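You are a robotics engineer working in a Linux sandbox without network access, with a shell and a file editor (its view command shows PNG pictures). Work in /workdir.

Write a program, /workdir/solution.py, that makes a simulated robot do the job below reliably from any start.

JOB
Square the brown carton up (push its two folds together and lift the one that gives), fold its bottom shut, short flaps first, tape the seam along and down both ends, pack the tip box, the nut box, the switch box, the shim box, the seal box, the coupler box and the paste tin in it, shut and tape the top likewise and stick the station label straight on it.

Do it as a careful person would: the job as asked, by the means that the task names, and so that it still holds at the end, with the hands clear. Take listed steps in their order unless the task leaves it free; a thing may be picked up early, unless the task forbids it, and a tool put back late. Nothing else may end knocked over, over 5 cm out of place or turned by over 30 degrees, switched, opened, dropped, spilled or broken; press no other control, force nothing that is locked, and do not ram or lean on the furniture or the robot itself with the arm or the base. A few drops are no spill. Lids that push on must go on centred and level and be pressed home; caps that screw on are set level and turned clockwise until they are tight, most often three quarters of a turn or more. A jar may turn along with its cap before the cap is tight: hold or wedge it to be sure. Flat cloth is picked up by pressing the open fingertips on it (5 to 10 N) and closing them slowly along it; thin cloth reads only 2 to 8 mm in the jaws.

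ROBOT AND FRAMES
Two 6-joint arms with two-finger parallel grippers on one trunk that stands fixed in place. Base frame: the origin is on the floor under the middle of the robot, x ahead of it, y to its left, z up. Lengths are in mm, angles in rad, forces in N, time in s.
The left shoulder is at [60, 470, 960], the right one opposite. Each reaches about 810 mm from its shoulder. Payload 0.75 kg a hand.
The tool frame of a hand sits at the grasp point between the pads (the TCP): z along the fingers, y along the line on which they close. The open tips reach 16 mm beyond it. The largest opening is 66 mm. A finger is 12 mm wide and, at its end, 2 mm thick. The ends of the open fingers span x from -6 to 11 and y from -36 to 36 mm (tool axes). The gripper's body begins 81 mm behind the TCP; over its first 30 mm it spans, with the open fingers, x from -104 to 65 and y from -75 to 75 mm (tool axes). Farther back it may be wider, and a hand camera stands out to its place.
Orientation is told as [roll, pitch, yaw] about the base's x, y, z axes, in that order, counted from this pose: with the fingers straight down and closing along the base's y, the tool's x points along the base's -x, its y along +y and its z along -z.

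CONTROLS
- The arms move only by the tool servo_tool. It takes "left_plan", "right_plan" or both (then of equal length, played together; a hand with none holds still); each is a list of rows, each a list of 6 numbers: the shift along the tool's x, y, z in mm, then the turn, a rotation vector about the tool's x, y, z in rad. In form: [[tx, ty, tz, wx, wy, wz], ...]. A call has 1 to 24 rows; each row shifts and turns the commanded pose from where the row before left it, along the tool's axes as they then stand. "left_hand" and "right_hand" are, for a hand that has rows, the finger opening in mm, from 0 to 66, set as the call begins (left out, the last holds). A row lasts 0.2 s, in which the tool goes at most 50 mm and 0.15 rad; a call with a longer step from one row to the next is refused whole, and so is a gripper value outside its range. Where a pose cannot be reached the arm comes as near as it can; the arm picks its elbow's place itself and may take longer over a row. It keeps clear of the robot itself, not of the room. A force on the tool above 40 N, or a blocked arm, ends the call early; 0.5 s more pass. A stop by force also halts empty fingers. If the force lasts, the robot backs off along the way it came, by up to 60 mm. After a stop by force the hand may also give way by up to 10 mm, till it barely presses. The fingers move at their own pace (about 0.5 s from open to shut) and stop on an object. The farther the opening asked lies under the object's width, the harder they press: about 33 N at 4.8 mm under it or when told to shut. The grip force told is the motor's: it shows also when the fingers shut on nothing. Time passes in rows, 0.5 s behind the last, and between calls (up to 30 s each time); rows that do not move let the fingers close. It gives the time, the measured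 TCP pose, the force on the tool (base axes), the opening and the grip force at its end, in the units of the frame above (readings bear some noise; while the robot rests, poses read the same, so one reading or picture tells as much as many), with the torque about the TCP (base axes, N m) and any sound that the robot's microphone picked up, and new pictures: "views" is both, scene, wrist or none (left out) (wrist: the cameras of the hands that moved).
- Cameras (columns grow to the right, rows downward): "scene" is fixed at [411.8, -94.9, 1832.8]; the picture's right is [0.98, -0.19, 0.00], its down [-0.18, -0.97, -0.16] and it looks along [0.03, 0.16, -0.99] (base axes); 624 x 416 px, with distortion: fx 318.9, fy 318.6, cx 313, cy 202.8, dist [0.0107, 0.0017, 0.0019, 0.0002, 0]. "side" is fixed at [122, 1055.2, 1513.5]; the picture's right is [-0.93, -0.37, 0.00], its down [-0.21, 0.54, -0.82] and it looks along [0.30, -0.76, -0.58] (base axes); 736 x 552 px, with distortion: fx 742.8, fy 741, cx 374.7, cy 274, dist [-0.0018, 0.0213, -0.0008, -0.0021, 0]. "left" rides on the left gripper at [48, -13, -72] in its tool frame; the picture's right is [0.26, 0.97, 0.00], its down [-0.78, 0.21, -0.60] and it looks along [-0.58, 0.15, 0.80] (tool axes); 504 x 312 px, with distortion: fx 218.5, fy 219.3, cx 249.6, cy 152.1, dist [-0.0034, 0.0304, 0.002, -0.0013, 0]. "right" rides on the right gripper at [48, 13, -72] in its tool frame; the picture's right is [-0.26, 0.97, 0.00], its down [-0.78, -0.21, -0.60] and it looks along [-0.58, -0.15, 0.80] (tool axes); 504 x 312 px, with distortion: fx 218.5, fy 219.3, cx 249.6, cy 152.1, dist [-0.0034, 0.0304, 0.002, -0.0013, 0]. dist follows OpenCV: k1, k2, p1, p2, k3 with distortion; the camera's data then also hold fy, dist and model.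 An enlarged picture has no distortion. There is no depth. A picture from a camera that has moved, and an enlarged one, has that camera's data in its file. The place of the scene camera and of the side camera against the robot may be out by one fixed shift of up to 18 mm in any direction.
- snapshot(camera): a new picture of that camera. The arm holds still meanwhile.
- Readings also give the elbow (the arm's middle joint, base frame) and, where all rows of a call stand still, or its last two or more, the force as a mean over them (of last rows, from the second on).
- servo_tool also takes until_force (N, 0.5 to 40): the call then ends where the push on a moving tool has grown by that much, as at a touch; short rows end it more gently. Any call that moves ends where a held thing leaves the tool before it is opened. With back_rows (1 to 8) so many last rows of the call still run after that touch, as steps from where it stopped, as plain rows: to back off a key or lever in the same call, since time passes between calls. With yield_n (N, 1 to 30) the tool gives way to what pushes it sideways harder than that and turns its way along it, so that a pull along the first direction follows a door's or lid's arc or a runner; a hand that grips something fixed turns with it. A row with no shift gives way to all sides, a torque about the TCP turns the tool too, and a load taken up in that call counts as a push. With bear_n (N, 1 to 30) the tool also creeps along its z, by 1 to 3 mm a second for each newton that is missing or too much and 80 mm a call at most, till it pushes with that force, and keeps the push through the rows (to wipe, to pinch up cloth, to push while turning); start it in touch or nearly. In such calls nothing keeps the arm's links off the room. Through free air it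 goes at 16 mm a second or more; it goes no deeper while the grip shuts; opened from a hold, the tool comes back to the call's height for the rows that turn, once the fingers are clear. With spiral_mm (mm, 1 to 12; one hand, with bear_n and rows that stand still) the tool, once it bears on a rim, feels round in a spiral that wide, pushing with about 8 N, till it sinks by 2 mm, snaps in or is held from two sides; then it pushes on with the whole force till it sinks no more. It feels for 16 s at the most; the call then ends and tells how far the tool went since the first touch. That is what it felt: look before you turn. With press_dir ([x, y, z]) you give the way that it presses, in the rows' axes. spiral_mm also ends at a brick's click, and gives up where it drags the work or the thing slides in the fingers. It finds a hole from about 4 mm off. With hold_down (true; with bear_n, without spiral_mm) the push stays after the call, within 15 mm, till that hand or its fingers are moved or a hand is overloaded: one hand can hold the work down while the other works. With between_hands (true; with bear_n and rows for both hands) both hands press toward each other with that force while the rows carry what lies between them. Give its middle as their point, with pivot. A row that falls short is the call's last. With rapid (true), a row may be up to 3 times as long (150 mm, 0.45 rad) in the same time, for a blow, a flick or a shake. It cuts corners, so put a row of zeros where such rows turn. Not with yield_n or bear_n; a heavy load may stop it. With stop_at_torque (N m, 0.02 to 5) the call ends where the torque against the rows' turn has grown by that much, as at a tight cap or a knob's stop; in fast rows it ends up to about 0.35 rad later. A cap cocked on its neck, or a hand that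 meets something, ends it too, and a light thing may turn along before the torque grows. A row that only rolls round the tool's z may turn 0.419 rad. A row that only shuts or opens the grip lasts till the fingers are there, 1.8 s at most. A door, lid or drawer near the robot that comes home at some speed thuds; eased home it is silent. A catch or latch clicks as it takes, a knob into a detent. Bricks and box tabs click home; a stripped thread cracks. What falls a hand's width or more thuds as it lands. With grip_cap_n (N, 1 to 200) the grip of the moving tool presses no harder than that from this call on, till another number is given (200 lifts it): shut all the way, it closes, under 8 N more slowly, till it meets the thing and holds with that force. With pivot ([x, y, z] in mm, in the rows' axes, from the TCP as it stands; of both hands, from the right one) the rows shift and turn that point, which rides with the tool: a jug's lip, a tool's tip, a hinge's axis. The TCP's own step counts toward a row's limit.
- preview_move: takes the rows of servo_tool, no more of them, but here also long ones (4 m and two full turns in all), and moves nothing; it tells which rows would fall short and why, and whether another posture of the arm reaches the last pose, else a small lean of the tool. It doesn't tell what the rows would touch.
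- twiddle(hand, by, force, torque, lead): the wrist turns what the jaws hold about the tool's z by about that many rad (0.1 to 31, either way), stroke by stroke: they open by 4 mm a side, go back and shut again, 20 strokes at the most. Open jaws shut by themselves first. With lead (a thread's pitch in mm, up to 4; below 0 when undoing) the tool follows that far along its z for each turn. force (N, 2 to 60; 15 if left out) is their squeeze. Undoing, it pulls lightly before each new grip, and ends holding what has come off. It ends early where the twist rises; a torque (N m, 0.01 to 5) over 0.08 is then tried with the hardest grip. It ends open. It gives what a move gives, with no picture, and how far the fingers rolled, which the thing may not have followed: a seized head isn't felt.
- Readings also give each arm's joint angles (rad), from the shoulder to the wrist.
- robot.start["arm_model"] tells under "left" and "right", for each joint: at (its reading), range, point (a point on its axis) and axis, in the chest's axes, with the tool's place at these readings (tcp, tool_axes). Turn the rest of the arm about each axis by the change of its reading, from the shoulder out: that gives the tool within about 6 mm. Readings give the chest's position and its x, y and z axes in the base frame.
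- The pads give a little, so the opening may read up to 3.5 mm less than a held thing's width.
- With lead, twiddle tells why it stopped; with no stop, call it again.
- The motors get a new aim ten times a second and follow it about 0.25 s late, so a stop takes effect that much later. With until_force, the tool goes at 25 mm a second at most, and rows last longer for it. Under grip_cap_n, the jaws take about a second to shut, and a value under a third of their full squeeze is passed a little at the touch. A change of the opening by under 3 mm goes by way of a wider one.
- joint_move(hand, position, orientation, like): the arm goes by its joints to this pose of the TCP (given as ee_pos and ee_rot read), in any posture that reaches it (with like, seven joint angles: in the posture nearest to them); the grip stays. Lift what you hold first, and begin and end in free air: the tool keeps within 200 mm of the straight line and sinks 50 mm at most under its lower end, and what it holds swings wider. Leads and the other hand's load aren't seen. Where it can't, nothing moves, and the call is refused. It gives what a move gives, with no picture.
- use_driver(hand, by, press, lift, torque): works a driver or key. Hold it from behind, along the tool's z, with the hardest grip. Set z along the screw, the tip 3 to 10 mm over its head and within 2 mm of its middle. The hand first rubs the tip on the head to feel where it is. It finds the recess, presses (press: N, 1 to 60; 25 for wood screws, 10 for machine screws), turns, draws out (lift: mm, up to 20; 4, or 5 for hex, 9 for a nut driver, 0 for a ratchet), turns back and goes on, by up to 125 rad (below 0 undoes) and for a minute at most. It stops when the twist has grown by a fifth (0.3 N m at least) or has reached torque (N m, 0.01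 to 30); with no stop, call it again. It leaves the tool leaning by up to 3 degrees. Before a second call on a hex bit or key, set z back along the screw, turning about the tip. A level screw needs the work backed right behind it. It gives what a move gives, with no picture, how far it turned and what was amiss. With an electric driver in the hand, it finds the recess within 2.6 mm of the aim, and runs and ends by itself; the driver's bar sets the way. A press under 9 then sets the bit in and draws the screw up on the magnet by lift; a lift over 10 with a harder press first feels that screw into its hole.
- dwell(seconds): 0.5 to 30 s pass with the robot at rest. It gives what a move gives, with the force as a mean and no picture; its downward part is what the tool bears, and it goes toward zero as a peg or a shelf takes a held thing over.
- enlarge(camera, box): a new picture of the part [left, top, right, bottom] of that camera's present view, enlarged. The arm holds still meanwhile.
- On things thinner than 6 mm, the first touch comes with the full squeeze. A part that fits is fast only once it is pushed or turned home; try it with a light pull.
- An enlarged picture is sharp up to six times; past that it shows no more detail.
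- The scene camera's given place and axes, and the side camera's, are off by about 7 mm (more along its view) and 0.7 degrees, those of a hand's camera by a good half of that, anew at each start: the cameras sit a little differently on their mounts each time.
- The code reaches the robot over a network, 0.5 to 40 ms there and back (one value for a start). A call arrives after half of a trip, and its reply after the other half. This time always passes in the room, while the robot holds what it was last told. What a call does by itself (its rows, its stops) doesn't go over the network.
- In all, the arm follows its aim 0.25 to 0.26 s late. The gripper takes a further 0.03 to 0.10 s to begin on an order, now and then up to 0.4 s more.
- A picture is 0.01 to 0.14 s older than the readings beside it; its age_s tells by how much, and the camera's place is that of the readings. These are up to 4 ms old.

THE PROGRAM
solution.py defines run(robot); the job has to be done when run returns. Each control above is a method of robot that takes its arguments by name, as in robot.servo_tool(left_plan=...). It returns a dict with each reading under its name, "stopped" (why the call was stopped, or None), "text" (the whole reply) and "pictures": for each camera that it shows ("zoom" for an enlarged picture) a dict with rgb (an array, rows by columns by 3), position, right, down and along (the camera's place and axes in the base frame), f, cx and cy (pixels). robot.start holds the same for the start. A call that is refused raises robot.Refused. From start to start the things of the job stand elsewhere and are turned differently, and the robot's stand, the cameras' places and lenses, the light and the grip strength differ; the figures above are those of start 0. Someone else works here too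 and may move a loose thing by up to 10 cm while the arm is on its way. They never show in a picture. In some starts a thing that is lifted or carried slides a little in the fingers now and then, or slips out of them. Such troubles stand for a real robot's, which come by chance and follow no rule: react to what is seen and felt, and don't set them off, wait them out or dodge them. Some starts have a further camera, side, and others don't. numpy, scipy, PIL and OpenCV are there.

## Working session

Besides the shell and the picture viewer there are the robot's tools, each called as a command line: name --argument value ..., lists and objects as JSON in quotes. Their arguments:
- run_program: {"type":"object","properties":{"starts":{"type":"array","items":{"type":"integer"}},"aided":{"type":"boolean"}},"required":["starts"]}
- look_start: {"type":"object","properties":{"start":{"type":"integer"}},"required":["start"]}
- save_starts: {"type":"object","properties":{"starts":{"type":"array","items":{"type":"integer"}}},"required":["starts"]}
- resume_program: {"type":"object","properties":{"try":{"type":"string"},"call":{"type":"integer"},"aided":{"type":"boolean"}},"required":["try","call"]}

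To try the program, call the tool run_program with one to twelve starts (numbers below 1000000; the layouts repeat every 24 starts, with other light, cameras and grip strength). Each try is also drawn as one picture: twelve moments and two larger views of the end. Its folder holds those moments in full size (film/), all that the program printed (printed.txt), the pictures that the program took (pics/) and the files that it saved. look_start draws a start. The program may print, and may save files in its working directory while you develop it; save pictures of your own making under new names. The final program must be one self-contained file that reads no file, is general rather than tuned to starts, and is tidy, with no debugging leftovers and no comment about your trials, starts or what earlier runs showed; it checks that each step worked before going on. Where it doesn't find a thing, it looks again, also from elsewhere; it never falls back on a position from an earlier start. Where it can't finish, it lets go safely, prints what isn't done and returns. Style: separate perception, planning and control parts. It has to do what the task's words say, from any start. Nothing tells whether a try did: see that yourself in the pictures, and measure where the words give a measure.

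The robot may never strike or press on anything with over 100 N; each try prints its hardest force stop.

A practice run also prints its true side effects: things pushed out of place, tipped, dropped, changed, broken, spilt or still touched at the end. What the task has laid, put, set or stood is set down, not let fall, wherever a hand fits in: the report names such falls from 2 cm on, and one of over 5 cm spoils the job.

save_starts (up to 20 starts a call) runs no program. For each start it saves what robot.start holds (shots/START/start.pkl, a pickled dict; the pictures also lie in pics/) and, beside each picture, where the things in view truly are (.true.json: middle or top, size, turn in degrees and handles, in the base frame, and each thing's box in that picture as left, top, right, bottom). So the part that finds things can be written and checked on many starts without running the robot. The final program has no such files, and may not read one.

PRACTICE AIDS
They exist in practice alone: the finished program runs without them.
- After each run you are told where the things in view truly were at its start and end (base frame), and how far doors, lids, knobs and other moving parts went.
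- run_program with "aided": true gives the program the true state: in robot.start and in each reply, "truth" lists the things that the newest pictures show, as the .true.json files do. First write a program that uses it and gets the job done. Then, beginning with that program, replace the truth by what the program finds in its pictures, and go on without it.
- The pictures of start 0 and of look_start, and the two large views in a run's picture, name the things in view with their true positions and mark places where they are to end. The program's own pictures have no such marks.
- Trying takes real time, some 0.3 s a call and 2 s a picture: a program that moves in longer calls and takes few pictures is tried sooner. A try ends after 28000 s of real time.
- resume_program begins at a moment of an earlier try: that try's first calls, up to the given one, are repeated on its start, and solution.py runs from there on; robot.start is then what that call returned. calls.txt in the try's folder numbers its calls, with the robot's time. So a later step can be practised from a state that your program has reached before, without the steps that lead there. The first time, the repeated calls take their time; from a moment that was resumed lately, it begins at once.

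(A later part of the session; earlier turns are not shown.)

```bash
cd /workdir && cat src/job.py
```

```text
# ---------------------------------------------------------------------------
# The job
# ---------------------------------------------------------------------------

PARKED = vec(-0.3, -0.5, 2.0, 0, 1.2, 0)
HANGING = vec(0.4, 0, 1.7, 0, 1.4, -2.4)     # the right arm, about, with the tape gun hanging from it
NO_PUSH = np.zeros(3)
ASKEW = (0, -5, 5, -9, 9)
SHARES = np.linspace(0, 1, 9)
ALONG_FOLD = dict(along=(0, -18, 18, -36, 36))


class Job:
    """The steps of the job, and what they know of the things."""

    def __init__(self, robot):
        self.rig = Rig(robot)
        self.left, self.right = self.rig.left, self.rig.right
        self.eyes = Eyes(self.rig)
        self.planner = Planner(self.rig.arms.values())
        self.carton, self.gun, self.feeder = Carton(), Gun(), Feeder()
        self.goods = [Good(*entry) for entry in GOODS]
        self.edge = None        # the table's near edge
        self.gun_place = None   # where the gun was taken from, until it is back
        self.label = None       # the label, once it has left the feeder
        self.hidden = None      # a thing that the hands hide in the present step

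    def steps(self):
        def closing(end):
            return [(f'folding the short {end} flaps', self.fold_short_flaps),
                    ('turning the carton to the tape gun', self.present),
                    (f'folding the long {end} flaps', self.fold_long_flaps),
                    ('fetching the tape gun', self.fetch_gun),
                    (f'taping the {end}', self.tape),
                    ('putting the tape gun back', self.return_gun)]

        return [('finding the things', self.survey),
                ('squaring the carton up', self.square),
                ('standing it on its top', self.stand),
                *closing('bottom'),
                ('sliding the carton back', self.slide_back),
                ('turning it over', self.turn_over),
                *((f'packing the {good.name}', functools.partial(self.pack, good)) for good in self.goods),
                *closing('top'),
                ('sticking the label on', self.stick_label),
                ('pressing the label down', self.press_label)]

    # Mishaps

    def attempt(self, name, step, tries=5):
        """Does a step, and again after a mishap. Each step goes on from the state that it finds."""
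        self.hidden = None
        for count in range(tries):
            try:
                if count:
                    self.recover()
                return step()
            except (Failed, self.rig.robot.Refused) as failure:
                print(f'While {name}: {failure}')
        raise Failed(name)

    def recover(self):
        """Takes note of what has slipped, brings the hands into free air and finds the carton again."""
        for arm in self.rig.arms.values():
            if arm.lost:
                arm.held.state[:2] = arm.held.pose[0][:2]
                arm.take(None)
            if not arm.steady:
                self.withdraw(arm)
        if self.edge and not self.look() and not self.left.steady:
            self.find(self.carton)

    def withdraw(self, arm):
        self.rig.go(arm, arm.target, push=NO_PUSH)
        if arm.opening < 12 and not arm.held:
            self.rig.grip(arm, 14)
        for _ in range(3):
            pose = self.planner.retreat(arm)
            if pose:
                self.rig.go(arm, pose, speed=80)

    def give_up(self):
        """Sets down what the hands hold and takes them out of the way, as far as that can be done."""
        self.left.steady = False
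        for action in (self.recover, self.return_gun, self.return_good, lambda: self.park(self.left, self.right)):
            with contextlib.suppress(Failed, self.rig.robot.Refused):
                action()

    # Moving about and looking

    def travel(self, arm, joints, opening=None):
        if opening not in (None, arm.asked):
            self.rig.grip(arm, opening)
        for _ in range(3):
            route = self.planner.route(arm, joints)
            if route and all(self.rig.swing(arm, stop) for stop in route):
                return
        raise Failed(f'the {arm.name} arm has no free way')

    def park(self, *arms):
        for arm in arms:
            if np.abs(arm.joints - PARKED).max() > 0.1:
                self.travel(arm, PARKED)

    def plan(self, arm, grasp, stages, options, scenes=None, **how):
        plan = self.planner.choose(arm, grasp, stages, options, scenes or self.planner.obstacles(), **how)
        if plan.score < -0.6:
            raise Failed(f'the {arm.name} hand has no room to work')
        return plan

    def approach(self, arm, opening, grasp, stages, options, scenes=None, **how):
        """Plans a grasp, takes the arm to its first stage and gives the chosen way."""
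        plan = self.plan(arm, grasp, stages, options, scenes, opening=opening, **how)
        self.travel(arm, plan.track[0], opening)
        return plan.way

    def around(self, carton=None, pose=None):
        """The obstacles with the carton in another state or pose, or without it."""
        return self.planner.obstacles([self.carton], carton.blocks(pose) if carton else ())

    def locate(self, thing, cameras, span=110):
        others = [good for good in self.goods if good is not thing and good in self.planner.things]
        return self.eyes.locate(thing, cameras, span, others if thing in self.goods else ())

    def look(self, *hands):
        """Measures the carton without moving the arms. Tells whether it was seen."""
        return self.locate(self.carton, ('scene', *hands))

    def find(self, thing, span=110):
        """Finds a thing with the scene camera or, with the arms out of the way, from several sides."""
        if self.locate(thing, ['scene'], span):
            return
        self.park(*(arm for arm in (self.left, self.right) if not arm.busy))
        if self.locate(thing, ['scene'], span + 120):
            return
        arm = self.left if thing.state[1] > 0 else self.right
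        for joints in viewpoints(arm, thing.middle + EZ * 50):
            if not arm.busy and self.planner.route(arm, joints):
                self.travel(arm, joints)
                if self.locate(thing, [arm.name], span + 60):
                    return
        raise Failed(f'the {thing.name} is not to be seen')

    def confirm(self, thing, *views):
        """Measures a thing again just before the hands touch it. Raises Failed if they have to begin anew."""
        before = thing.pose
        if not any(self.locate(thing, view) for view in views or [['scene']]) and self.hidden is not thing:
            self.hidden = thing
            self.find(thing)
            raise Failed(f'the {thing.name} was out of sight')
        distance, angle = gap(before, thing.pose)
        if distance > 15 or angle > 0.15:
            raise Failed(f'the {thing.name} has been moved')

    # The steps

    def survey(self):
        self.rig.move(raised(self.left, 1100), raised(self.right, 1100))
        self.park(self.left, self.right)
        overview = self.eyes.picture('scene', vec(450, 0, TABLE), 560)
        overview.camera.grey = table_grey([overview])
        things = [self.carton, self.gun, self.feeder, *self.goods]
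        self.planner.things = []
        for thing in things:
            self.find(thing, 130 if thing is self.carton else 220)
            self.planner.things.append(thing)
        board = Board()
        if self.eyes.locate(board, span=160):
            self.planner.things.append(board)
        pictures = [self.eyes.picture('scene', self.carton.middle, self.carton.VIEW)]
        believed = overview.camera.pose()
        for arm in (self.left, self.right):
            for joints in viewpoints(arm, self.carton.middle):
                self.travel(arm, joints)
                pictures.append(self.eyes.picture(arm.name))
            self.park(arm)
        self.confirm(self.carton)
        if not self.eyes.calibrate(self.carton, pictures):
            raise Failed('the cameras do not agree on the carton')
        correction = compose(overview.camera.pose(), inverse(believed))
        for thing in self.planner.things[1:]:
            thing.state[:2] = compose(correction, thing.pose)[0][:2]
        for thing in things[1:]:
            self.find(thing)
        self.edge = table_edge(overview)

    def fold_plans(self, carton):
        """The plans of both hands for opening the flat carton."""
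        return (self.planner.choose(self.left, functools.partial(stop_fold, carton),
                                    [(0, 80, 25), (0, 1, 25), (30, 1, 30)], ALONG_FOLD, self.around(), opening=0),
                self.planner.choose(self.right, functools.partial(fork_fold, carton),
                                    [(0, -10, 110), (0, -10, -3), (15, 0), *((a, -25) for a in range(45, 136, 30))],
                                    ALONG_FOLD, self.around(), opening=62))

    def make_room(self):
        """Slides the flat carton a little where the fingers would not fit in beside its folds."""
        carton, others = self.carton, Blocks([b for thing in self.planner.things[1:] for b in thing.blocks()])
        slides = itertools.product(range(-24, 25, 12), range(-25, 76, 25), (0, -6, 6))
        for sideways, ahead, yaw in sorted(slides, key=lambda slide: np.linalg.norm(np.multiply(slide, (1, 1, 5)))):
            goal = carton.moved(*(carton.pose[0] + carton.pose[1] @ vec(sideways, 0, ahead))[:2], carton.state[2] + yaw)
            outline = goal.pose[0] + rectangle(206, 137, 0, 30, 1)[0] @ turn(EZ, goal.state[2]).T
            if others.distance(outline).min() > 8 and min(plan.score for plan in self.fold_plans(goal)) > 0.45:
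                break
        else:
            raise Failed('there is no room round the flat carton')
        if sideways or ahead or yaw:
            press = self.approach(self.right, 66, press_flat, [(carton, 50), (carton, 0), (goal, 0), (goal, 50)],
                                  dict(side=(0, -45), lean=(10, 20, 30)))
            self.confirm(carton)
            self.rig.go(self.right, press(carton, 0), speed=80)
            self.rig.go(self.right, [press(carton, -2), press(goal, -2)], push=-6 * EZ, speed=60)
            self.rig.go(self.right, [press(goal, 0), press(goal, 90)], push=NO_PUSH)
            carton.state[:] = goal.state
            self.find(carton)

    def square(self):
        """Pushes the folds together, lifts the right one and bends the carton well past square, so that it stays."""
        rig, left, right, carton = self.rig, self.left, self.right, self.carton
        for _ in range(3):
            plans = self.fold_plans(carton)
            if min(plan.score for plan in plans) > 0.2:
                break
            self.make_room()
        self.travel(left, plans[0].track[0], 0)
        self.travel(right, plans[1].track[0], 62)
        stop, fork = (plan.way for plan in plans)
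        self.confirm(carton)
        rig.move([stop(0, 80, 25), stop(0, 20, 25)], [fork(0, -10, 110), fork(0, -10, 60)])
        rig.move(stop(0, 1, 25), fork(0, -10, -7), speed=60)
        up = 1.5 + right.give[2]
        rig.go(right, fork(0, -10, up), speed=40)
        up -= right.give[2]
        rig.go(right, [fork(0, -8, up), fork(0, 2, up)], speed=40)
        line = unit((stop(0, 0, 25)[0] - fork(0, 0)[0]) * (1, 1, 0))
        rig.move(left.target, right.target, speed=40, push=dict(left=-18 * line, right=18 * line))
        rig.go(right, fork(10, 3), speed=50)
        rig.move([left.target] * 2, [fork(20, 3), fork(30, 3)], speed=60, push=dict(left=-9 * line, right=9 * line))
        rise = ((40, 0, 25), (50, 8, 25), (60, 16, 26), (70, 24, 28), (82, 30, 30))     # angle, slide, lean
        rig.move([stop(slide, 3, lean) for _, slide, lean in rise], [fork(a, 3 - slide) for a, slide, _ in rise],
                 speed=60, push=dict(left=-5 * line, right=5 * line - 2 * EZ))
        rig.go(right, right.target, push=3.5 * line - 15 * EZ)
        rig.move([stop(15, 18, 30), stop(-10, 70, 30)], [fork(88, -27), fork(97, -27)], speed=80,
                 push=dict(left=NO_PUSH, right=3 * line - 12 * EZ))
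        rig.go(left, stop(-110, 160, 25))
        rig.go(right, [fork(a, -27) for a in range(107, 136, 7)], push=line - 5 * EZ, speed=70)
        rig.pause(10)
        rig.go(right, [fork(a, -27) for a in range(135, 89, -9)], push=-5 * EZ, speed=70)
        rig.go(right, [right.target, drawn_back(right.target, 80)], push=NO_PUSH, speed=60)
        carton.state[:2] += line[:2] * 42
        carton.state[carton.SKEW] = 90
        if not self.look('left') or carton.state[carton.SKEW] < 70:
            raise Failed('the carton did not stay open')

    def carry(self, x, y, yaw, roll=0, force=5.0):
        """Takes the carton between both hands to another place: sliding it, or rolling it about its length."""
        rig, carton = self.rig, self.carton
        if roll:
            slants = (0, 15, -15, 30, -30, 42, -42)
            grasp, opening, options = hold_wall, 56, dict(spin=(90, -90, 135, -135, 45, -45), first=slants, last=slants)
        else:
            leans = (0, 20, -20, 40, -40)
            grasp, opening, options = touch_wall, 0, dict(spin=(0, 180), out=(45, 60, 35), first=leans, last=leans)
        stages = carriage(carton, x, y, yaw, roll)
        stages = [(*stages[0], 25, 20), *stages, (*stages[-1], 25, 20)]
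        scenes = [self.around(carton, stage[0]) for stage in stages]
        holds = [self.approach(arm, opening, functools.partial(grasp, side), stages, options, scenes)
                 for arm, side in ((self.left, HEAD), (self.right, TAIL))]
        self.confirm(carton)
        stages = carriage(carton, x, y, yaw, roll)

        def move(*stages, squeeze=0.0, **how):
            ways = [[hold(*stage) for stage in stages] for hold in holds]
            inward = unit(ways[1][len(stages) // 2][0] - ways[0][len(stages) // 2][0]) * squeeze
            rig.move(*ways, push=dict(left=inward, right=-inward), **how)

        move((*stages[0], 14))
        move(stages[0], speed=50)
        move(stages[0], squeeze=force)
        for first in (1, 5):
            move(*stages[first:first + 4], squeeze=force, speed=130)
        move(stages[-1], speed=50)
        move((*stages[-1], 12), (*stages[-1], 25, 20), speed=80)
        carton.state[carton.SKEW] = 90
        carton.rest_at(x, y, yaw, round((carton.state[carton.ROLL] + roll) / 90) * 90)
        self.find(carton)

    def present(self):
        carton = self.carton
        self.carry(*self.planner.bench(carton, self.gun, self.right, self.edge), force=10 if carton.lower.min() > 45 else 5)
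        if taping_reach(carton, self.gun, self.right) > 585:
            raise Failed('the carton stands too far off')

    def stand(self):
        if self.carton.state[Carton.ROLL]:
            self.carry(max(400, self.edge + 100), 35, 92, 90)

    def slide_back(self):
        self.carry(max(375, self.edge + 100), 20, 92)

    def turn_over(self):
< truncated lines 301-319 >
...   rig.move(*([plan.way(*stage) for stage in stages] for plan in (left, right)), **how)

        move((0, 20), *zip(angles[:4]), speed=90)
        move(*zip(angles[4:]), speed=60, push=dict(left=-6 * EZ, right=-6 * EZ))
        rig.pause(8)
        move(*zip(angles[:2:-1]), (angles[2], 10), push=dict(left=NO_PUSH, right=NO_PUSH))
        carton.flaps[[HEAD, TAIL]] = 78
        if not self.look(*HANDS):
            self.find(carton)
        if carton.flaps[[HEAD, TAIL]].min() < 68:
            raise Failed('the short flaps do not stay down')

    def fold_long_flaps(self):
        """Holds the short flaps down until the far flap is over them, and ends with the left hand on the seam."""
        rig, left, right, carton = self.rig, self.left, self.right, self.carton

        def scenes(*pairs):
            return [self.around(carton.folded(far, 90, near, 90)) for far, near in pairs]

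        far, near = carton.flaps[[FAR, NEAR]]
        pinch = self.approach(left, 30, functools.partial(pinch_far, carton), [(far, 55), (far,), (42,), (70,)],
                              dict(pitch=(15, 25, 5)), self.around())
        wedge = max(far, near) < 15 and self.approach(right, 66, functools.partial(wedge_shorts, carton),
                                                      [(120,), (-5,)], dict(pitch=(72, 80)), self.around())
        self.confirm(carton, ['scene', *HANDS], ['scene'])
        across, far = carton.pose[1][:, 1], carton.flaps[FAR]
        rig.move([pinch(far, 45), pinch(far)], [wedge(100), wedge(30)] if wedge else None, speed=90)
        if wedge:
            rig.go(right, wedge(-5), speed=40)
        rig.grip(left, 0)
        if left.opening < 1.5:
            raise Failed('the jaws have missed the far flap')
        rig.go(left, [pinch(a) for a in np.linspace(far, 42, 4)[1:]], speed=80, push=1.5 * across - EZ)
        if wedge:
            rig.go(right, [wedge(20), wedge(120)], 40)
        rig.go(left, [pinch(55), pinch(70)], speed=80, push=-3 * EZ)
        carton.flaps[:] = 70, 88, near, 88
        fold = self.approach(right, 0, functools.partial(push_near, carton), [(0, 25), (45,), (90,)],
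                             dict(toward=(-70, -55, -85)), scenes((70, 0), (70, 45), (70, 90)))
        rig.go(right, fold(0))
        rig.move([left.target] * 3, [fold(a) for a in (15, 30, 45)], speed=70,
                 push=dict(left=2 * across - 3 * EZ, right=-1.5 * across))
        rig.move([left.target] * 3, [fold(a) for a in (60, 75, 90)], speed=70, push=dict(left=-3 * EZ, right=-8 * EZ))
        rig.go(left, [pinch(55), pinch(40)], push=NO_PUSH)
        rig.grip(left, 30)
        rig.go(left, pinch(40, 45))
        hold = self.plan(left, functools.partial(straddle, carton), [(40, 20), (90,)], dict(pitch=(38, 48)),
                         scenes((40, 90), (90, 90)), opening=52, like=left.joints).way
        rig.go(left, [shifted(hold(40, 25), carton.pose[1][:, 0] * 70), hold(40, 15)], 52)
        carton.flaps[:] = 40, 90, 90, 90
        self.look()
        rig.go(left, [hold(a) for a in (50, 70, 90)], speed=70, push=-5 * EZ)
        rig.bear(left, 20)
        rig.go(right, [fold(90, 10), drawn_back(fold(90, 40), 80)], push=NO_PUSH)
        carton.flaps[:] = 90
        if left.pose[0][2] - hold(90)[0][2] > 8 or not self.look():
            carton.flaps[[FAR, NEAR]] = 50
            raise Failed('the flaps are not shut')
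        left.steady = True

    def lift_gun(self):
        rig, right, gun = self.rig, self.right, self.gun
        gun.hold[:] = gun.HOLD
        pick = self.approach(right, 50, functools.partial(pick_gun, gun), [(70,), (35,), (0,)], dict(askew=ASKEW),
                             like=HANGING)
        self.confirm(gun, ['scene'], ['right'])
        rig.go(right, [pick(35), pick(0)], speed=80)
        rig.grip(right, 0)
        if not 17 < right.opening < 28:
            raise Failed('the jaws have missed the handle')
        self.gun_place = self.gun_place or copy.deepcopy(gun)
        right.take(gun)
        rig.go(right, [pick(35), pick(70)], speed=80)

    def swing_gun(self, goal):
        """Takes the held gun along the way between its place (0) and the carton (1)."""
        plan = self.plan(self.right, functools.partial(carry_gun, self.gun, self.carton), list(zip(SHARES)),
                         dict(height=(1215, 1245, 1185), swerve=(0, 50, 100)), like=HANGING)
        here = min(SHARES, key=lambda share: gap(plan.way(share), self.right.target)[1])
        if here == 0 < goal:
            self.travel(self.right, plan.track[0])
        if here != goal:
            self.rig.go(self.right, [plan.way(share) for share in np.linspace(here, goal, len(SHARES))], speed=120)

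    def fetch_gun(self):
        if not self.gun.arm:
            self.lift_gun()
        self.swing_gun(1)

    def roll(self, *stages, speed=40, felt=0.0, **how):
        """Takes the gun through stages of taping; felt is how much higher the carton feels than it looks."""
        poses = [shifted(roll_gun(self.carton, self.gun, *stage), EZ * felt) for stage in stages]
        self.rig.go(self.right, poses, speed=speed, **how)

    def rewind_gun(self):
        """Takes the gun off the carton, so that the tape snaps, and back over it to the tail."""
        along, across, up = compose(inverse(self.carton.pose), self.gun.pose)[0]
        if along > -WALL - 12 and abs(across) < 120:
            self.rig.go(self.right, self.right.target, push=NO_PUSH)
            down_head = along > 0 and up < Carton.TOP
            away = [(WALL + 20, -40, 50), (WALL + 90, -35, 20)] if down_head else []
            self.roll(*away, (along + 70 * down_head, 40, 12), (-165, 40, 20), GUN_READY, speed=110)

    def tape_wall(self, stages, felt=0.0):
        """Rolls the gun along an end wall, just hard enough for the tape: more would pry the jaws open."""
        right, out, effort = self.right, np.sign(stages[0][0]), 5.5
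        self.roll(stages[0], felt=felt)
        for stage in stages:
            for _ in range(4):
                self.roll((*stage, 0.9 * out * effort), felt=felt - right.give[2],
                          push=-out * effort * self.carton.pose[1][:, 0])
                missing = Gun.PRESS - right.side_force
                effort = min(effort + missing, 12)
                if missing < 0.3:
                    break
        self.roll(stages[-1], felt=felt, push=NO_PUSH, speed=80)

    def tape_seam(self, stages, felt=0.0):
        """Rolls the gun along the seam, and gives how much higher that feels than it looks."""
        for stage in stages:
            self.roll(stage, felt=felt, push=-10 * EZ, wait=1)
            felt = np.clip(felt + self.right.give[2], -14, 14)
        return felt

    def listen(self, part, rips):
        """Checks that the tape was heard to rip off the roll all along a part of the strip, and not to snap."""
        heard, self.rig.heard = self.rig.heard, ''
        if heard.count('rip') < rips or 'snap' in heard:
            raise Failed(f'the tape has not taken hold all over the {part}')

    def tape(self):
        """Rolls one strip up the tail, along the seam and down the head, and tears it off."""
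        rig, left, carton = self.rig, self.left, self.carton
        if not self.gun.arm:
            self.fetch_gun()
        self.rewind_gun()
        if compose(inverse(carton.pose), left.pose)[0][1] < -30:
            self.shift_hold(functools.partial(straddle, carton, 90), pitch=(38, 48))
        rig.bear(left, 20)
        self.roll(GUN_READY)
        self.eyes.measure_hold(self.gun)
        rig.heard = ''
        self.tape_wall(UP_TAIL)
        self.listen('tail', 3)
        self.roll((-WALL, SEAM + 14, 17), (-111, SEAM + 14, 12), (-111, SEAM + 6, 12))
        felt = self.tape_seam(FIRST_HALF)
        self.listen('first half of the seam', 3)
        self.shift_hold(functools.partial(hold_far, carton), toward=(115, 100, 130), pitch=(50, 40))
        rig.bear(left, 22)
        felt = self.tape_seam(SECOND_HALF, felt)
        self.listen('second half of the seam', 2)
        self.roll((WALL - 10, SEAM + 6, 20), (WALL + 4, SEAM + 6, 45), felt=felt, push=NO_PUSH, speed=80)
        self.tape_wall(DOWN_HEAD, felt)
        self.listen('head', 3)
        self.rewind_gun()
        left.steady = False
        rig.go(left, [left.target, drawn_back(shifted(left.target, EZ * 40), 60)], push=NO_PUSH)
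        self.park(left)

    def shift_hold(self, grasp, **options):
        """Moves the left hand to another spot on the shut flaps."""
        self.rig.go(self.left, [self.left.target, drawn_back(self.left.target, 60)], push=NO_PUSH)
        hold = self.approach(self.left, 52, grasp, [(35,), (0,)], options)
        self.rig.go(self.left, hold(0), speed=60)

    def return_gun(self):
        """Lays the gun where it was taken from. It is taken up again if it comes to lie elsewhere."""
        rig, right, gun = self.rig, self.right, self.gun
        if self.gun_place and not gun.arm:
            self.check_gun()
        if not self.gun_place:
            return
        if not gun.arm:
            self.lift_gun()
        gun.state[:] = self.gun_place.state
        self.rewind_gun()
        self.swing_gun(0)
        lay = self.approach(right, None, functools.partial(pick_gun, gun), [(70,), (25,)],
                            dict(askew=ASKEW, ahead=(0, 7, 14)), like=HANGING)
        rig.go(right, [lay(35), lay(22)], speed=80)
        rest = rig.lower(right, lay, (12, 6, 0, -6))
        right.take(None)
        rig.go(right, lay(min(rest, 0)), wait=2)
        rig.grip(right, 50)
        rig.go(right, [lay(35), lay(70)])
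        if not self.check_gun():
            raise Failed('the tape gun is not at its place')

    def check_gun(self):
        self.find(self.gun)
        if np.linalg.norm(self.gun.middle - self.gun_place.middle) < 22 and gap(self.gun.pose, self.gun_place.pose)[1] < 0.2:
            self.gun_place = None
        return not self.gun_place

    def pack(self, good):
        rig, left, carton = self.rig, self.left, self.carton
        self.park(self.right)
        if not good.arm:
            pick = self.approach(left, min(good.size[1] + 18, 66), functools.partial(pick_good, good), [(70,), (0,)],
                                 dict(spin=range(0, 360, 30 if good.round else 180)))
            self.confirm(good, ['left'], ['scene'])
            rig.go(left, [pick(45), pick(0)], speed=80)
            rig.grip(left, 0)
            if abs(left.opening + 2 - good.size[1]) > 5:
                rig.grip(left, 66)
                raise Failed(f'the jaws have missed the {good.name}')
            left.take(good)
            rig.go(left, pick(70))
        self.look()
        stow = self.approach(left, None, functools.partial(stow_good, carton, good), [(210,), (120,), (60,), (12,)],
                             dict(shift=(-2,)))
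        self.confirm(carton, ['scene'], ['scene', 'left'])
        rig.go(left, [stow(200), stow(50)], speed=110)
        rest, tilt = rig.lower(left, stow, (38, 28, 18, 10, 4, -2, -8)), abs(good.slot.tilt)
        left.take(None)
        self.planner.things.remove(good)
        rig.go(left, stow(rest - 2, tilt / 4), good.size[1] + 8 + tilt / 3, wait=2)
        rig.go(left, [stow(rest + 35, tilt / 4), stow(210)])

    def return_good(self):
        """Sets a held good back on the table."""
        good = self.left.held
        if good:
            lay = self.approach(self.left, None, functools.partial(pick_good, good), [(70,), (20,)], dict(spin=(0, 180)))
            self.rig.lower(self.left, lay, (20, 10, 4, -2))
            self.left.take(None)
            self.rig.grip(self.left, 66)
            self.rig.go(self.left, lay(70))

    def label_plans(self):
        """The plans for taking the label off the feeder and for laying it down, with one grip for both."""
        choose, obstacles, pairs = functools.partial(self.planner.choose, self.right), self.planner.obstacles(), []
        for askew, roll in itertools.product((0, 20, -20, 35, -35, 50, -50, 65, -65), (90, -90)):
            pinch = choose(functools.partial(pinch_label, self.feeder, askew=askew, roll=roll),
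                           [(-45, 50), (-29, 0), (0, 0), (-20, 110)], dict(pitch=(35, 42)), obstacles, opening=30)
            if pinch.score > -0.6:
                pairs.append((pinch, choose(functools.partial(lay_label, self.carton, askew=askew, roll=roll),
                                            [(40, 130), (2, 14), (-40, 16)],
                                            dict(spin=(180, 0), side=(1, -1), pitch=(35, 42)), obstacles, opening=20)))
        pinch, lay = max(pairs, key=lambda pair: min(pair[0].score, pair[1].score, 0.7), default=(None, None))
        if not lay or lay.score < -0.6:
            raise Failed('the right hand has no room to work')
        return pinch, lay

    def stick_label(self):
        """Peels the label off the feeder, touches its hanging end down and lays the rest after it."""
        rig, right, carton = self.rig, self.right, self.carton
        self.find(carton)
        pinch, lay = self.label_plans()
        self.travel(right, pinch.track[0], 30)
        self.confirm(self.feeder, ['scene'], ['right'])
        rig.go(right, [pinch.way(-29, 0), pinch.way(0, 0)], speed=60)
        rig.grip(right, 0)
        rig.go(right, pinch.way(-20, 5), speed=25)
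        rig.go(right, pinch.way(-20, 110), speed=75)
        way = lay.way.keywords
        self.label = label_place(carton, way['side'], way['spin'])
        self.label.grip = tip_at(Label.PINCH, aim(way['askew'], 0, way['roll']))
        right.take(self.label)
        self.travel(right, lay.track[0])
        self.look()
        rig.go(right, lay.way(43, 90))
        rig.go(right, [lay.way(100 - 99 * cosd(a), 99 * sind(a)) for a in (50, 40, 30, 20, 8)], speed=40)
        right.take(None)
        rig.grip(right, 20)
        rig.go(right, [lay.way(-40, 16), lay.way(-40, 80)], speed=50)

    def press_label(self):
        """Dabs the label down, from its middle to its ends."""
        rig, right, label = self.rig, self.right, self.label
        self.park(right)
        self.find(label)
        dab = self.approach(right, 40, functools.partial(dab_label, label), [(0, 60), (46, 0), (-46, 0)],
                            dict(spin=(0, 180), lean=(0, 15, -15)))
        for along in (0, 23, 46, -23, -46):
            rig.go(right, [dab(along, 20), dab(along, 6)], speed=90)
            rig.lower(right, functools.partial(dab, along), (-3, -7))
            rig.go(right, dab(along, 20))
        rig.go(right, dab(-46, 80))
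        self.park(self.left, right)
        self.find(label)


def run(robot):
    job = Job(robot)
    steps = job.steps()
    for index, (name, step) in enumerate(steps):
        try:
            job.attempt(name, step)
        except Failed:
            job.give_up()
            print('Not done:', ', '.join(name for name, _ in steps[index:]))
            return
    print('The carton is packed, taped and labelled.')
```

```bash
cd /workdir && sed -n 298,322p src/job.py; cat src/plan.py
```

```text
        self.carry(max(375, self.edge + 100), 20, 92)

    def turn_over(self):
        if self.carton.flaps.min() > 45:
            self.carry(max(365, self.edge + 88), 65, 92, 180)

    def fold_short_flaps(self):
        """Folds both short flaps at once, so that the carton stays put, and past level, so that they stay down."""
        rig, carton = self.rig, self.carton
        angles = np.linspace(0, 135, 8)
        stages = [(0, 20), *zip(angles)]
        scenes = [self.around(carton.folded(carton.flaps[FAR], a, carton.flaps[NEAR], a)) for a, *_ in stages]
        options = dict(spin=(0, 180), out=(32, 28), near=(0, 10))
        right = self.plan(self.right, functools.partial(push_short, carton, TAIL), stages, options, scenes, opening=0)
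        left = self.plan(self.left, functools.partial(push_short, carton, HEAD), stages, options, scenes, opening=0,
                         partner=swept(self.right, right.track, 0))
        self.travel(self.left, left.track[0], 0)
        self.travel(self.right, right.track[0], 0)
        self.confirm(carton)

        def move(*stages, **how):
            rig.move(*([plan.way(*stage) for stage in stages] for plan in (left, right)), **how)

        move((0, 20), *zip(angles[:4]), speed=90)
        move(*zip(angles[4:]), speed=60, push=dict(left=-6 * EZ, right=-6 * EZ))
# ---------------------------------------------------------------------------
# Planning
# ---------------------------------------------------------------------------

# The table top, the robot's platform and the feet of its arms.
FURNITURE = [(vec(*centre), np.eye(3), vec(*half)) for centre, half in (
    ((700, 0, TABLE - 100), (480, 900, 100)), ((0, 0, 803), (180, 620, 30)),
    ((60, 470, 900), (70, 70, 90)), ((60, -470, 900), (70, 70, 90)))]

# Stages of taping: the roller's place along and above the seam, and the gun's tilt.
WALL, SEAM = Carton.END + Gun.ROLLER, Gun.ROLLER - 1
GUN_READY = -160, -44, 7
UP_TAIL = [(-WALL, up, tilt) for up, tilt in ((-46, 6), (-32, 7), (-20, 9), (-8, 12))]
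FIRST_HALF = [(-111, SEAM, 12), (-109, SEAM, 12), (-60, SEAM, 8), (10, SEAM, 0)]
SECOND_HALF = [(65, SEAM, 12), (114, SEAM, 12)]
DOWN_HEAD = [(WALL, up, tilt) for up, tilt in ((-8, 52), (-20, 54), (-32, 55), (-46, 55))]

BENCH = vec(395, -60, 150)      # the carton's place and yaw at which both arms get at its flaps best

Plan = namedtuple('Plan', 'score way track')


class Planner:
    """Chooses ways for the arms that keep them clear of the things, of each other and of their limits."""

    def __init__(self, arms):
        self.arms = list(arms)
        self.things = []
        self.random = np.random.default_rng(0)

    def obstacles(self, without=(), extra=()):
        things = [thing for thing in self.things if not thing.arm and thing not in without]
        return Blocks([*FURNITURE, *extra, *(block for thing in things for block in thing.blocks())])

    def partner(self, arm):
        """The spheres of the other arm."""
        other, = (a for a in self.arms if a is not arm)
        return arm_spheres(other, other.joints)

    @staticmethod
    def clearance(arm, joints, blocks, partner=None, opening=None, touching=False):
        """The least distance of an arm from the blocks, the other arm and itself."""
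        centres, radii = arm_spheres(arm, joints, opening)
        loose = slice(FINGERTIPS * touching, -4)
        distances = [blocks.distance(centres[loose]) - radii[loose],
                     cdist(centres[:-13], centres[-10:]) - radii[:-13, None] - radii[-10:] + 12]
        if partner is not None:
            distances.append(cdist(centres, partner[0]) - radii[:, None] - partner[1] - 8)
        return min(d.min() for d in distances)

    def rate(self, arm, joints, poses, scenes, partner=None, opening=None):
        """How good a way is, from 0 (just possible) to 1, and its track of joint angles."""
        track = arm.trace(joints, poses)
        if track is None:
            return -np.inf, None
        margins = [arm.slack(track) / 0.25, (0.62 - np.abs(np.diff(track, axis=0)).max()) / 0.3,
                   np.abs(track[:, 4]).min() / 0.25]
        places = np.array([arm.pose_at(q)[0] for q in track])
        room = [self.clearance(arm, arm.nearest(pose, track[np.linalg.norm(places - pose[0], axis=1).argmin()]),
                               blocks, partner, opening, touching=True)
                for pose, blocks in zip(poses, scenes if isinstance(scenes, list) else itertools.repeat(scenes))]
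        margins = np.minimum([*margins, min(room) / 10], 1)
        return 0.7 * margins.min() + 0.3 * margins.mean() * (margins.min() > 0), track

    def choose(self, arm, grasp, stages, options, scenes, partner=None, opening=None, like=None):
        """The best plan for going through the poses grasp(*stage, **option).

        options lists each parameter's values, the preferred ones first. The arm may
        begin in either posture, unless like gives joint angles to keep near to.
        """
        best = Plan(-np.inf, None, None)
        for ranks in sorted(itertools.product(*(range(len(values)) for values in options.values())), key=sum):
            cost = 0.04 * sum(ranks)
            if best.score > 0.96 - cost:
                break
            way = functools.partial(grasp, **{key: options[key][rank] for key, rank in zip(options, ranks)})
            if any(max(map(arm.slack, arm.postures(way(*stages[end]))), default=-1) < 0.02 for end in (0, -1)):
                continue
            poses = [way(*stage) for stage in stages]
            postures = arm.postures(poses[0])
            for joints in postures if like is None else [min(postures, key=lambda q: np.abs(q - like).sum())]:
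                score, track = self.rate(arm, joints, poses, scenes, partner, opening)
                score -= cost + 0.004 * np.abs(joints - arm.joints).sum()
                best = max(best, Plan(score, way, track), key=lambda plan: plan.score)
        return best

    def bench(self, carton, gun, arm, edge):
        """The place and yaw to which the carton can slide so that the tape gun has the easiest run along it."""
        def strain(place):
            return max(taping_reach(carton.moved(*place), gun, arm), 535) + np.linalg.norm((place - BENCH) / (5, 5, 2))

        hand = compose(gun.pose, (vec(-275, 34.5, 0), np.eye(3))) + (vec(35, 80, 30),)
        others = Blocks([hand] + [block for thing in self.things if thing is not carton for block in thing.blocks()])
        outline = rectangle(Carton.END, Carton.WIDTH / 2 + Carton.THICK, TABLE + 20, 25, 1)[0]
        places = itertools.product(max(375, edge + 110) + np.arange(0, 61, 15), range(-130, -39, 10), range(135, 156, 5))
        for place in sorted(places, key=strain):
            if all(others.distance(pose[0] * (1, 1, 0) + outline @ pose[1].T).min() > 14 * share
                   for pose, share in carriage(carton, *place, 0)[:1:-1]):
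                return place
        raise Failed('there is no room for taping')

    def retreat(self, arm):
        """A pose by which a hand comes away from what it is near to, or None if it is in free air or has no way."""
        blocks, partner = self.obstacles(), self.partner(arm)
        room, back = self.clearance(arm, arm.joints, blocks, partner), -arm.target[1][:, 2]
        for way in (back, unit(back + EZ), EZ) if room < 25 else ():
            pose = shifted(arm.target, way * 60)
            track = arm.trace(arm.goal, [pose])
            if track is not None and all(self.clearance(arm, q, blocks, partner) > min(room - 3, 5) for q in track):
                return pose
        return None

    def route(self, arm, goal, opening=None):
        """Joint angles by which an arm can swing to the goal through free air, or None."""
        blocks, partner, start = self.obstacles(), self.partner(arm), arm.joints
        ends = [(q, self.clearance(arm, q, blocks, partner, opening)) for q in (start, goal)]

        def free(a, b):
            for joints in np.linspace(a, b, 3 + int(self.sweep(a, b) / 20))[1:]:
                need = min(30, *(room - 3 + 0.15 * self.sweep(q, joints) for q, room in ends))
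                if arm.slack(joints) < -0.1 or self.clearance(arm, joints, blocks, partner, opening) < need:
                    return False
            return True

        lifts = sorted(itertools.product((0, 0.15, 0.3, 0.5, 0.8), repeat=2), key=lambda k: sum(k) + np.count_nonzero(k))
        detours = [[q - vec(0, k, 0, 0, 0, 0) for q, k in zip((start, goal), lift) if k] for lift in lifts]
        noise = self.random.normal(size=(150, 2, 6)) * vec(0.25, 0.3, 0.3, 0.3, 0.4, 0.3)
        detours += [list(np.array([start, goal]) + n - vec(0, 0.4, 0, 0, 0, 0)) for n in noise]
        for detour in detours:
            stops = [start, *detour, goal]
            if all(arm.slack(q) > 0 for q in detour) and all(map(free, stops, stops[1:])):
                return [q for a, b in zip(stops, stops[1:]) for q in self.split(arm, a, b)]
        return None

    @staticmethod
    def sweep(a, b):
        """About how far the hand's parts go between two postures."""
        return np.linalg.norm((b - a) * vec(550, 550, 450, 200, 220, 120))

    def split(self, arm, a, b):
        """Cuts a swing into pieces that keep near enough to a straight line for the robot to take them as they are."""
        first, middle, last = (arm.pose_at(q)[0] for q in (a, (a + b) / 2, b))
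        if np.linalg.norm(middle - (first + last) / 2) < 150 and middle[2] > min(first[2], last[2]) - 30:
            return [b]
        return self.split(arm, a, (a + b) / 2) + self.split(arm, (a + b) / 2, b)


def swept(arm, track, opening=None):
    """The spheres of an arm all along a track."""
    return tuple(map(np.concatenate, zip(*(arm_spheres(arm, joints, opening) for joints in track[::2]))))


def raised(arm, height):
    """The arm's target lifted to that height, and drawn in as far as its reach needs."""
    place, axes = arm.target
    wrist = vec(*place[:2], height) - axes[:, 2] * arm.HAND - arm.shoulder
    share = min(1, np.sqrt(560 ** 2 - wrist[2] ** 2) / np.hypot(*wrist[:2]))
    return vec(*(place[:2] + wrist[:2] * (share - 1)), height), axes


def drawn_back(pose, distance):
    return shifted(pose, -pose[1][:, 2] * distance)


def taping_reach(carton, gun, arm):
    """How far the wrist has to go from the shoulder to tape a carton that stands so."""
    wrists = [drawn_back(roll_gun(carton, gun, *stage), arm.HAND)[0] for stage in UP_TAIL + DOWN_HEAD]
    return np.linalg.norm(wrists - arm.shoulder, axis=1).max()


def viewpoints(arm, place):
    """Postures, as unlike as can be, from which an arm's camera sees a place."""
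    for toward, down, roll, wrist in ((0, 30, 135, 0), (120, 30, 135, 0), (90, 30, -135, 0), (60, 30, 135, 1),
                                      (90, 30, 90, 1), (60, 50, 0, 1), (120, 30, 135, 1), (0, 50, 0, 1)):
        postures = arm.postures(tip_at(place, aim(toward * arm.sign, down, roll * arm.sign), (-70, -12 * arm.sign, 250)))
        if postures and arm.slack(postures[wrist]) > 0:
            yield postures[wrist]


def carriage(carton, x, y, yaw, roll):
    """The carton's poses on its way to a new place, each with the share of the way that is done."""
    start, (old_yaw, old_roll), way = carton.pose, carton.state[[2, carton.ROLL]], []
    for share in np.linspace(0, 1, 7):
        axes = turn(EZ, old_yaw + (yaw - old_yaw) * share) @ turn(EX, old_roll + roll * share)
        place = vec(*(start[0][:2] * (1 - share) + vec(x, y) * share), carton.rest_height(axes))
        way.append(((place + EZ * (20 if roll else 3), axes), share))
    return [(start, 0), *way, ((place, axes), 1)]


# The ways in which a hand meets a thing. Each gives a tool pose; the planner chooses the keyword parameters.

def press_flat(carton, up, *, side, lean):
    """Open fingertips on the middle of the flat carton."""
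    return tip_at(carton.pose[0] + EZ * (7 + up), aim(carton.state[2] + side, 90 - lean))


def stop_fold(carton, inward, up, lean, *, along):
    """Shut fingers standing on the table at the flat carton's left fold."""
    place, axes = carton.pose
    return tip_at(vec(*place[:2], TABLE + up) + axes @ vec(216 - inward, 0, along), aim(carton.state[2], 90 + lean))


def fork_fold(carton, skew, inward, up=0.0, *, along):
    """Open jaws with the lower tip at the carton's right fold, as that rises to the given angle."""
    place, axes = carton.pose
    spot = vec(*place[:2], TABLE + carton.THICK) + axes @ vec(inward - 35 - carton.WIDTH * cosd(skew),
                                                             up + carton.WIDTH * sind(skew), along)
    return tip_at(spot, aim(carton.state[2], np.interp(skew, (0, 15, 45, 95, 135), (75, 72, 60, 60, 45)), 90),
                  (0, -31, TIP))


def hold_wall(side, pose, share, off=0.0, up=0.0, *, spin, first, last):
    """Open fingertips, both on a short wall. The hand's slant goes from first to last on the way."""
    out, slant = EX * (2 - side), first + (last - first) * share
    hand = np.column_stack([np.cross(out, EZ), EZ, -out]) @ turn(EZ, spin) @ turn(EY, slant)
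    spot = out * (Carton.LENGTH / 2 + Carton.THICK + off + 5.5 * sind(abs(slant)))
    return shifted(compose(pose, tip_at(spot, hand)), EZ * up)


def touch_wall(side, pose, share, off=0.0, up=0.0, *, spin, out, first, last):
    """Shut fingertips on a short wall. The wrist's lean to the near side goes from first to last on the way."""
    hand = leaning(spin, out * (2 - side), first + (last - first) * share)
    spot = vec((2 - side) * (Carton.LENGTH / 2 + Carton.THICK + 1 + off + 5.5 * abs(hand[0, 0])), 0, 10)
    return shifted(compose(pose, tip_at(spot, hand)), EZ * up)


def on_flap(carton, side, angle, along, reach, off, hand):
    """Shut fingertips on the outside of a flap, so far from its hinge."""
    place, axes = carton.hinge(side, angle)
    along *= np.sign(axes[:2, 0].sum())
    spot = place + axes @ vec(along, 2.5 + 5.5 * abs(hand[:, 0] @ axes[:, 1]) + off, reach)
    return compose(carton.pose, tip_at(spot, hand))


def push_short(carton, side, angle, off=0.0, *, spin, out, near):
    """Fingertips that follow a short flap down. They near its hinge, so that the hand stays clear of the long flaps."""
    out = np.interp(angle, (0, 90, 135), (out + 30, out + 12, out))
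    reach = np.interp(angle, (50, 110), (62, 27))
    return on_flap(carton, side, angle, 0, reach, off, leaning(spin, out * (2 - side), near))


def pinch_far(carton, angle, back=0.0, *, pitch):
    """Jaws on the head end of the far flap."""
    place, axes = carton.hinge(FAR, angle)
    return compose(carton.pose, tip_at(place + axes @ vec(-92 - back, 0, 60), turn(-EX, angle) @ aim(180, pitch)))


def wedge_shorts(carton, up, *, pitch):
    """Open fingers in the gap between the short flaps, which their backs hold down."""
    spot = vec(0, -12 + max(0, up - 30) / 2, Carton.HINGE[HEAD] + up)
    return compose(carton.pose, tip_at(spot, aim(-90, pitch)))


def push_near(carton, angle, off=0.0, *, toward):
    """Fingertips that follow the near flap down."""
    return on_flap(carton, NEAR, angle, -10, 66, off, aim(toward, 25 + angle / 6))


def straddle(carton, angle, off=0.0, *, pitch):
    """Open fingertips that bring the far flap down and end on both sides of the seam."""
    return shifted(on_flap(carton, FAR, angle, 65, 60, off, aim(180, pitch)), carton.pose[1][:, 1] * 27)


def hold_far(carton, up, *, toward, pitch):
    """Open fingertips on the shut far flap, clear of the tape's way."""
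    return compose(carton.pose, tip_at((10, -62, Carton.TOP + 5.5 * cosd(pitch) + up), aim(toward, pitch)))


def roll_gun(carton, gun, along, up, tilt, twist=0.0):
    """The gun nose down over the seam, its roller so far along it and above it, its handle tilted ahead.

    It is canted a little, so that pressing seats its tail in the palm. The hand is tilted
    further by the twist that the handle takes in the jaws when the roller is pressed sideways.
    """
    axes = turn(EY, tilt) @ np.column_stack([-EZ, -EX, EY]) @ turn(EY, 1)
    grip = tip_at(gun.hold[:3], turn(EZ, twist) @ gun.grip[1])
    return compose(compose(carton.pose, (vec(along, 0, Carton.TOP + up), axes)), grip)


def pick_gun(gun, up, *, askew, ahead=0):
    """Jaws on the gun's handle, at its place on the table or a little ahead of it."""
    spot = gun.hold[:3] + vec(ahead + max(0, up - 35) / 2, 0, up)
    return compose(gun.home, tip_at(spot, aim(askew, max(gun.hold[3], gun.HOLD[3]), 180)))


def carry_gun(gun, carton, share, *, height, swerve):
    """The gun between its place and the carton. The jaws stay level, and its weight keeps its tail in the palm."""
    first, last = (drawn_back(pose, Arm.HAND)[0] for pose in (compose(gun.home, gun.grip),
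                                                             roll_gun(carton, gun, *GUN_READY)))
    wrist = last + (first + (90, -swerve, 0) - last) * (1 - share ** vec(1, 2, 1))
    wrist[2] = np.interp(share, (0.7, 1), (height, last[2]))
    yaw, pitch = np.interp(share, (0, 0.8), (-20, carton.state[2] - 270)), np.interp(share, (0.6, 1), (55, 90))
    axes = turn(EZ, yaw) @ turn(EY, pitch) @ turn(EZ, GUN_READY[2] * share ** 2)
    return tip_at(wrist, axes @ gun.grip[1], -EZ * Arm.HAND)


def pick_good(good, up, *, spin):
    """Jaws across a good on the table."""
    return compose((good.pose[0] + EZ * up, turn(EZ, good.state[2] + spin)), good.grip)


def stow_good(carton, good, up, out=0.0, *, shift):
    """A held good with its lowest edge so far above the carton's floor, and the hand's body between the long flaps."""
    along, _, tilt = good.slot
    axes = turn(EX, tilt)
    body = axes @ drawn_back(good.grip, 88)[0]
    spot = vec(along, np.sign(tilt) * (out + shift) - body[1], np.abs(axes[2]) @ good.size / 2 - Carton.FLOOR + up)
    return compose(compose(carton.pose, (spot, axes)), good.grip)


def label_place(carton, side, spin):
    """A label that lies along the seam of the shut carton, in the middle of one long flap."""
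    place, axes = carton.pose
    spot = place + axes @ vec(0, side * (Carton.WIDTH / 4 + 1), Carton.TOP)
    return Label(*spot[:2], carton.state[2] + spin, spot[2] - TABLE)


def pinch_label(label, ahead, up, *, askew, roll, pitch=35):
    """Jaws, one above the other, on the label's end, which they bend up."""
    spot = Label.PINCH + vec(ahead, 0, up)
    return compose(label.home, tip_at(spot, turn(EY, pitch) @ aim(askew, 0, roll)))


def lay_label(carton, ahead, up, *, side, spin, **grip):
    """The same, over the label's place on the carton."""
    return pinch_label(label_place(carton, side, spin), ahead, up, **grip)


def dab_label(label, along, up, *, spin, lean):
    """Open fingertips across the stuck label."""
    return compose(label.home, tip_at((along, 0, up), leaning(spin, lean, 0)))
```

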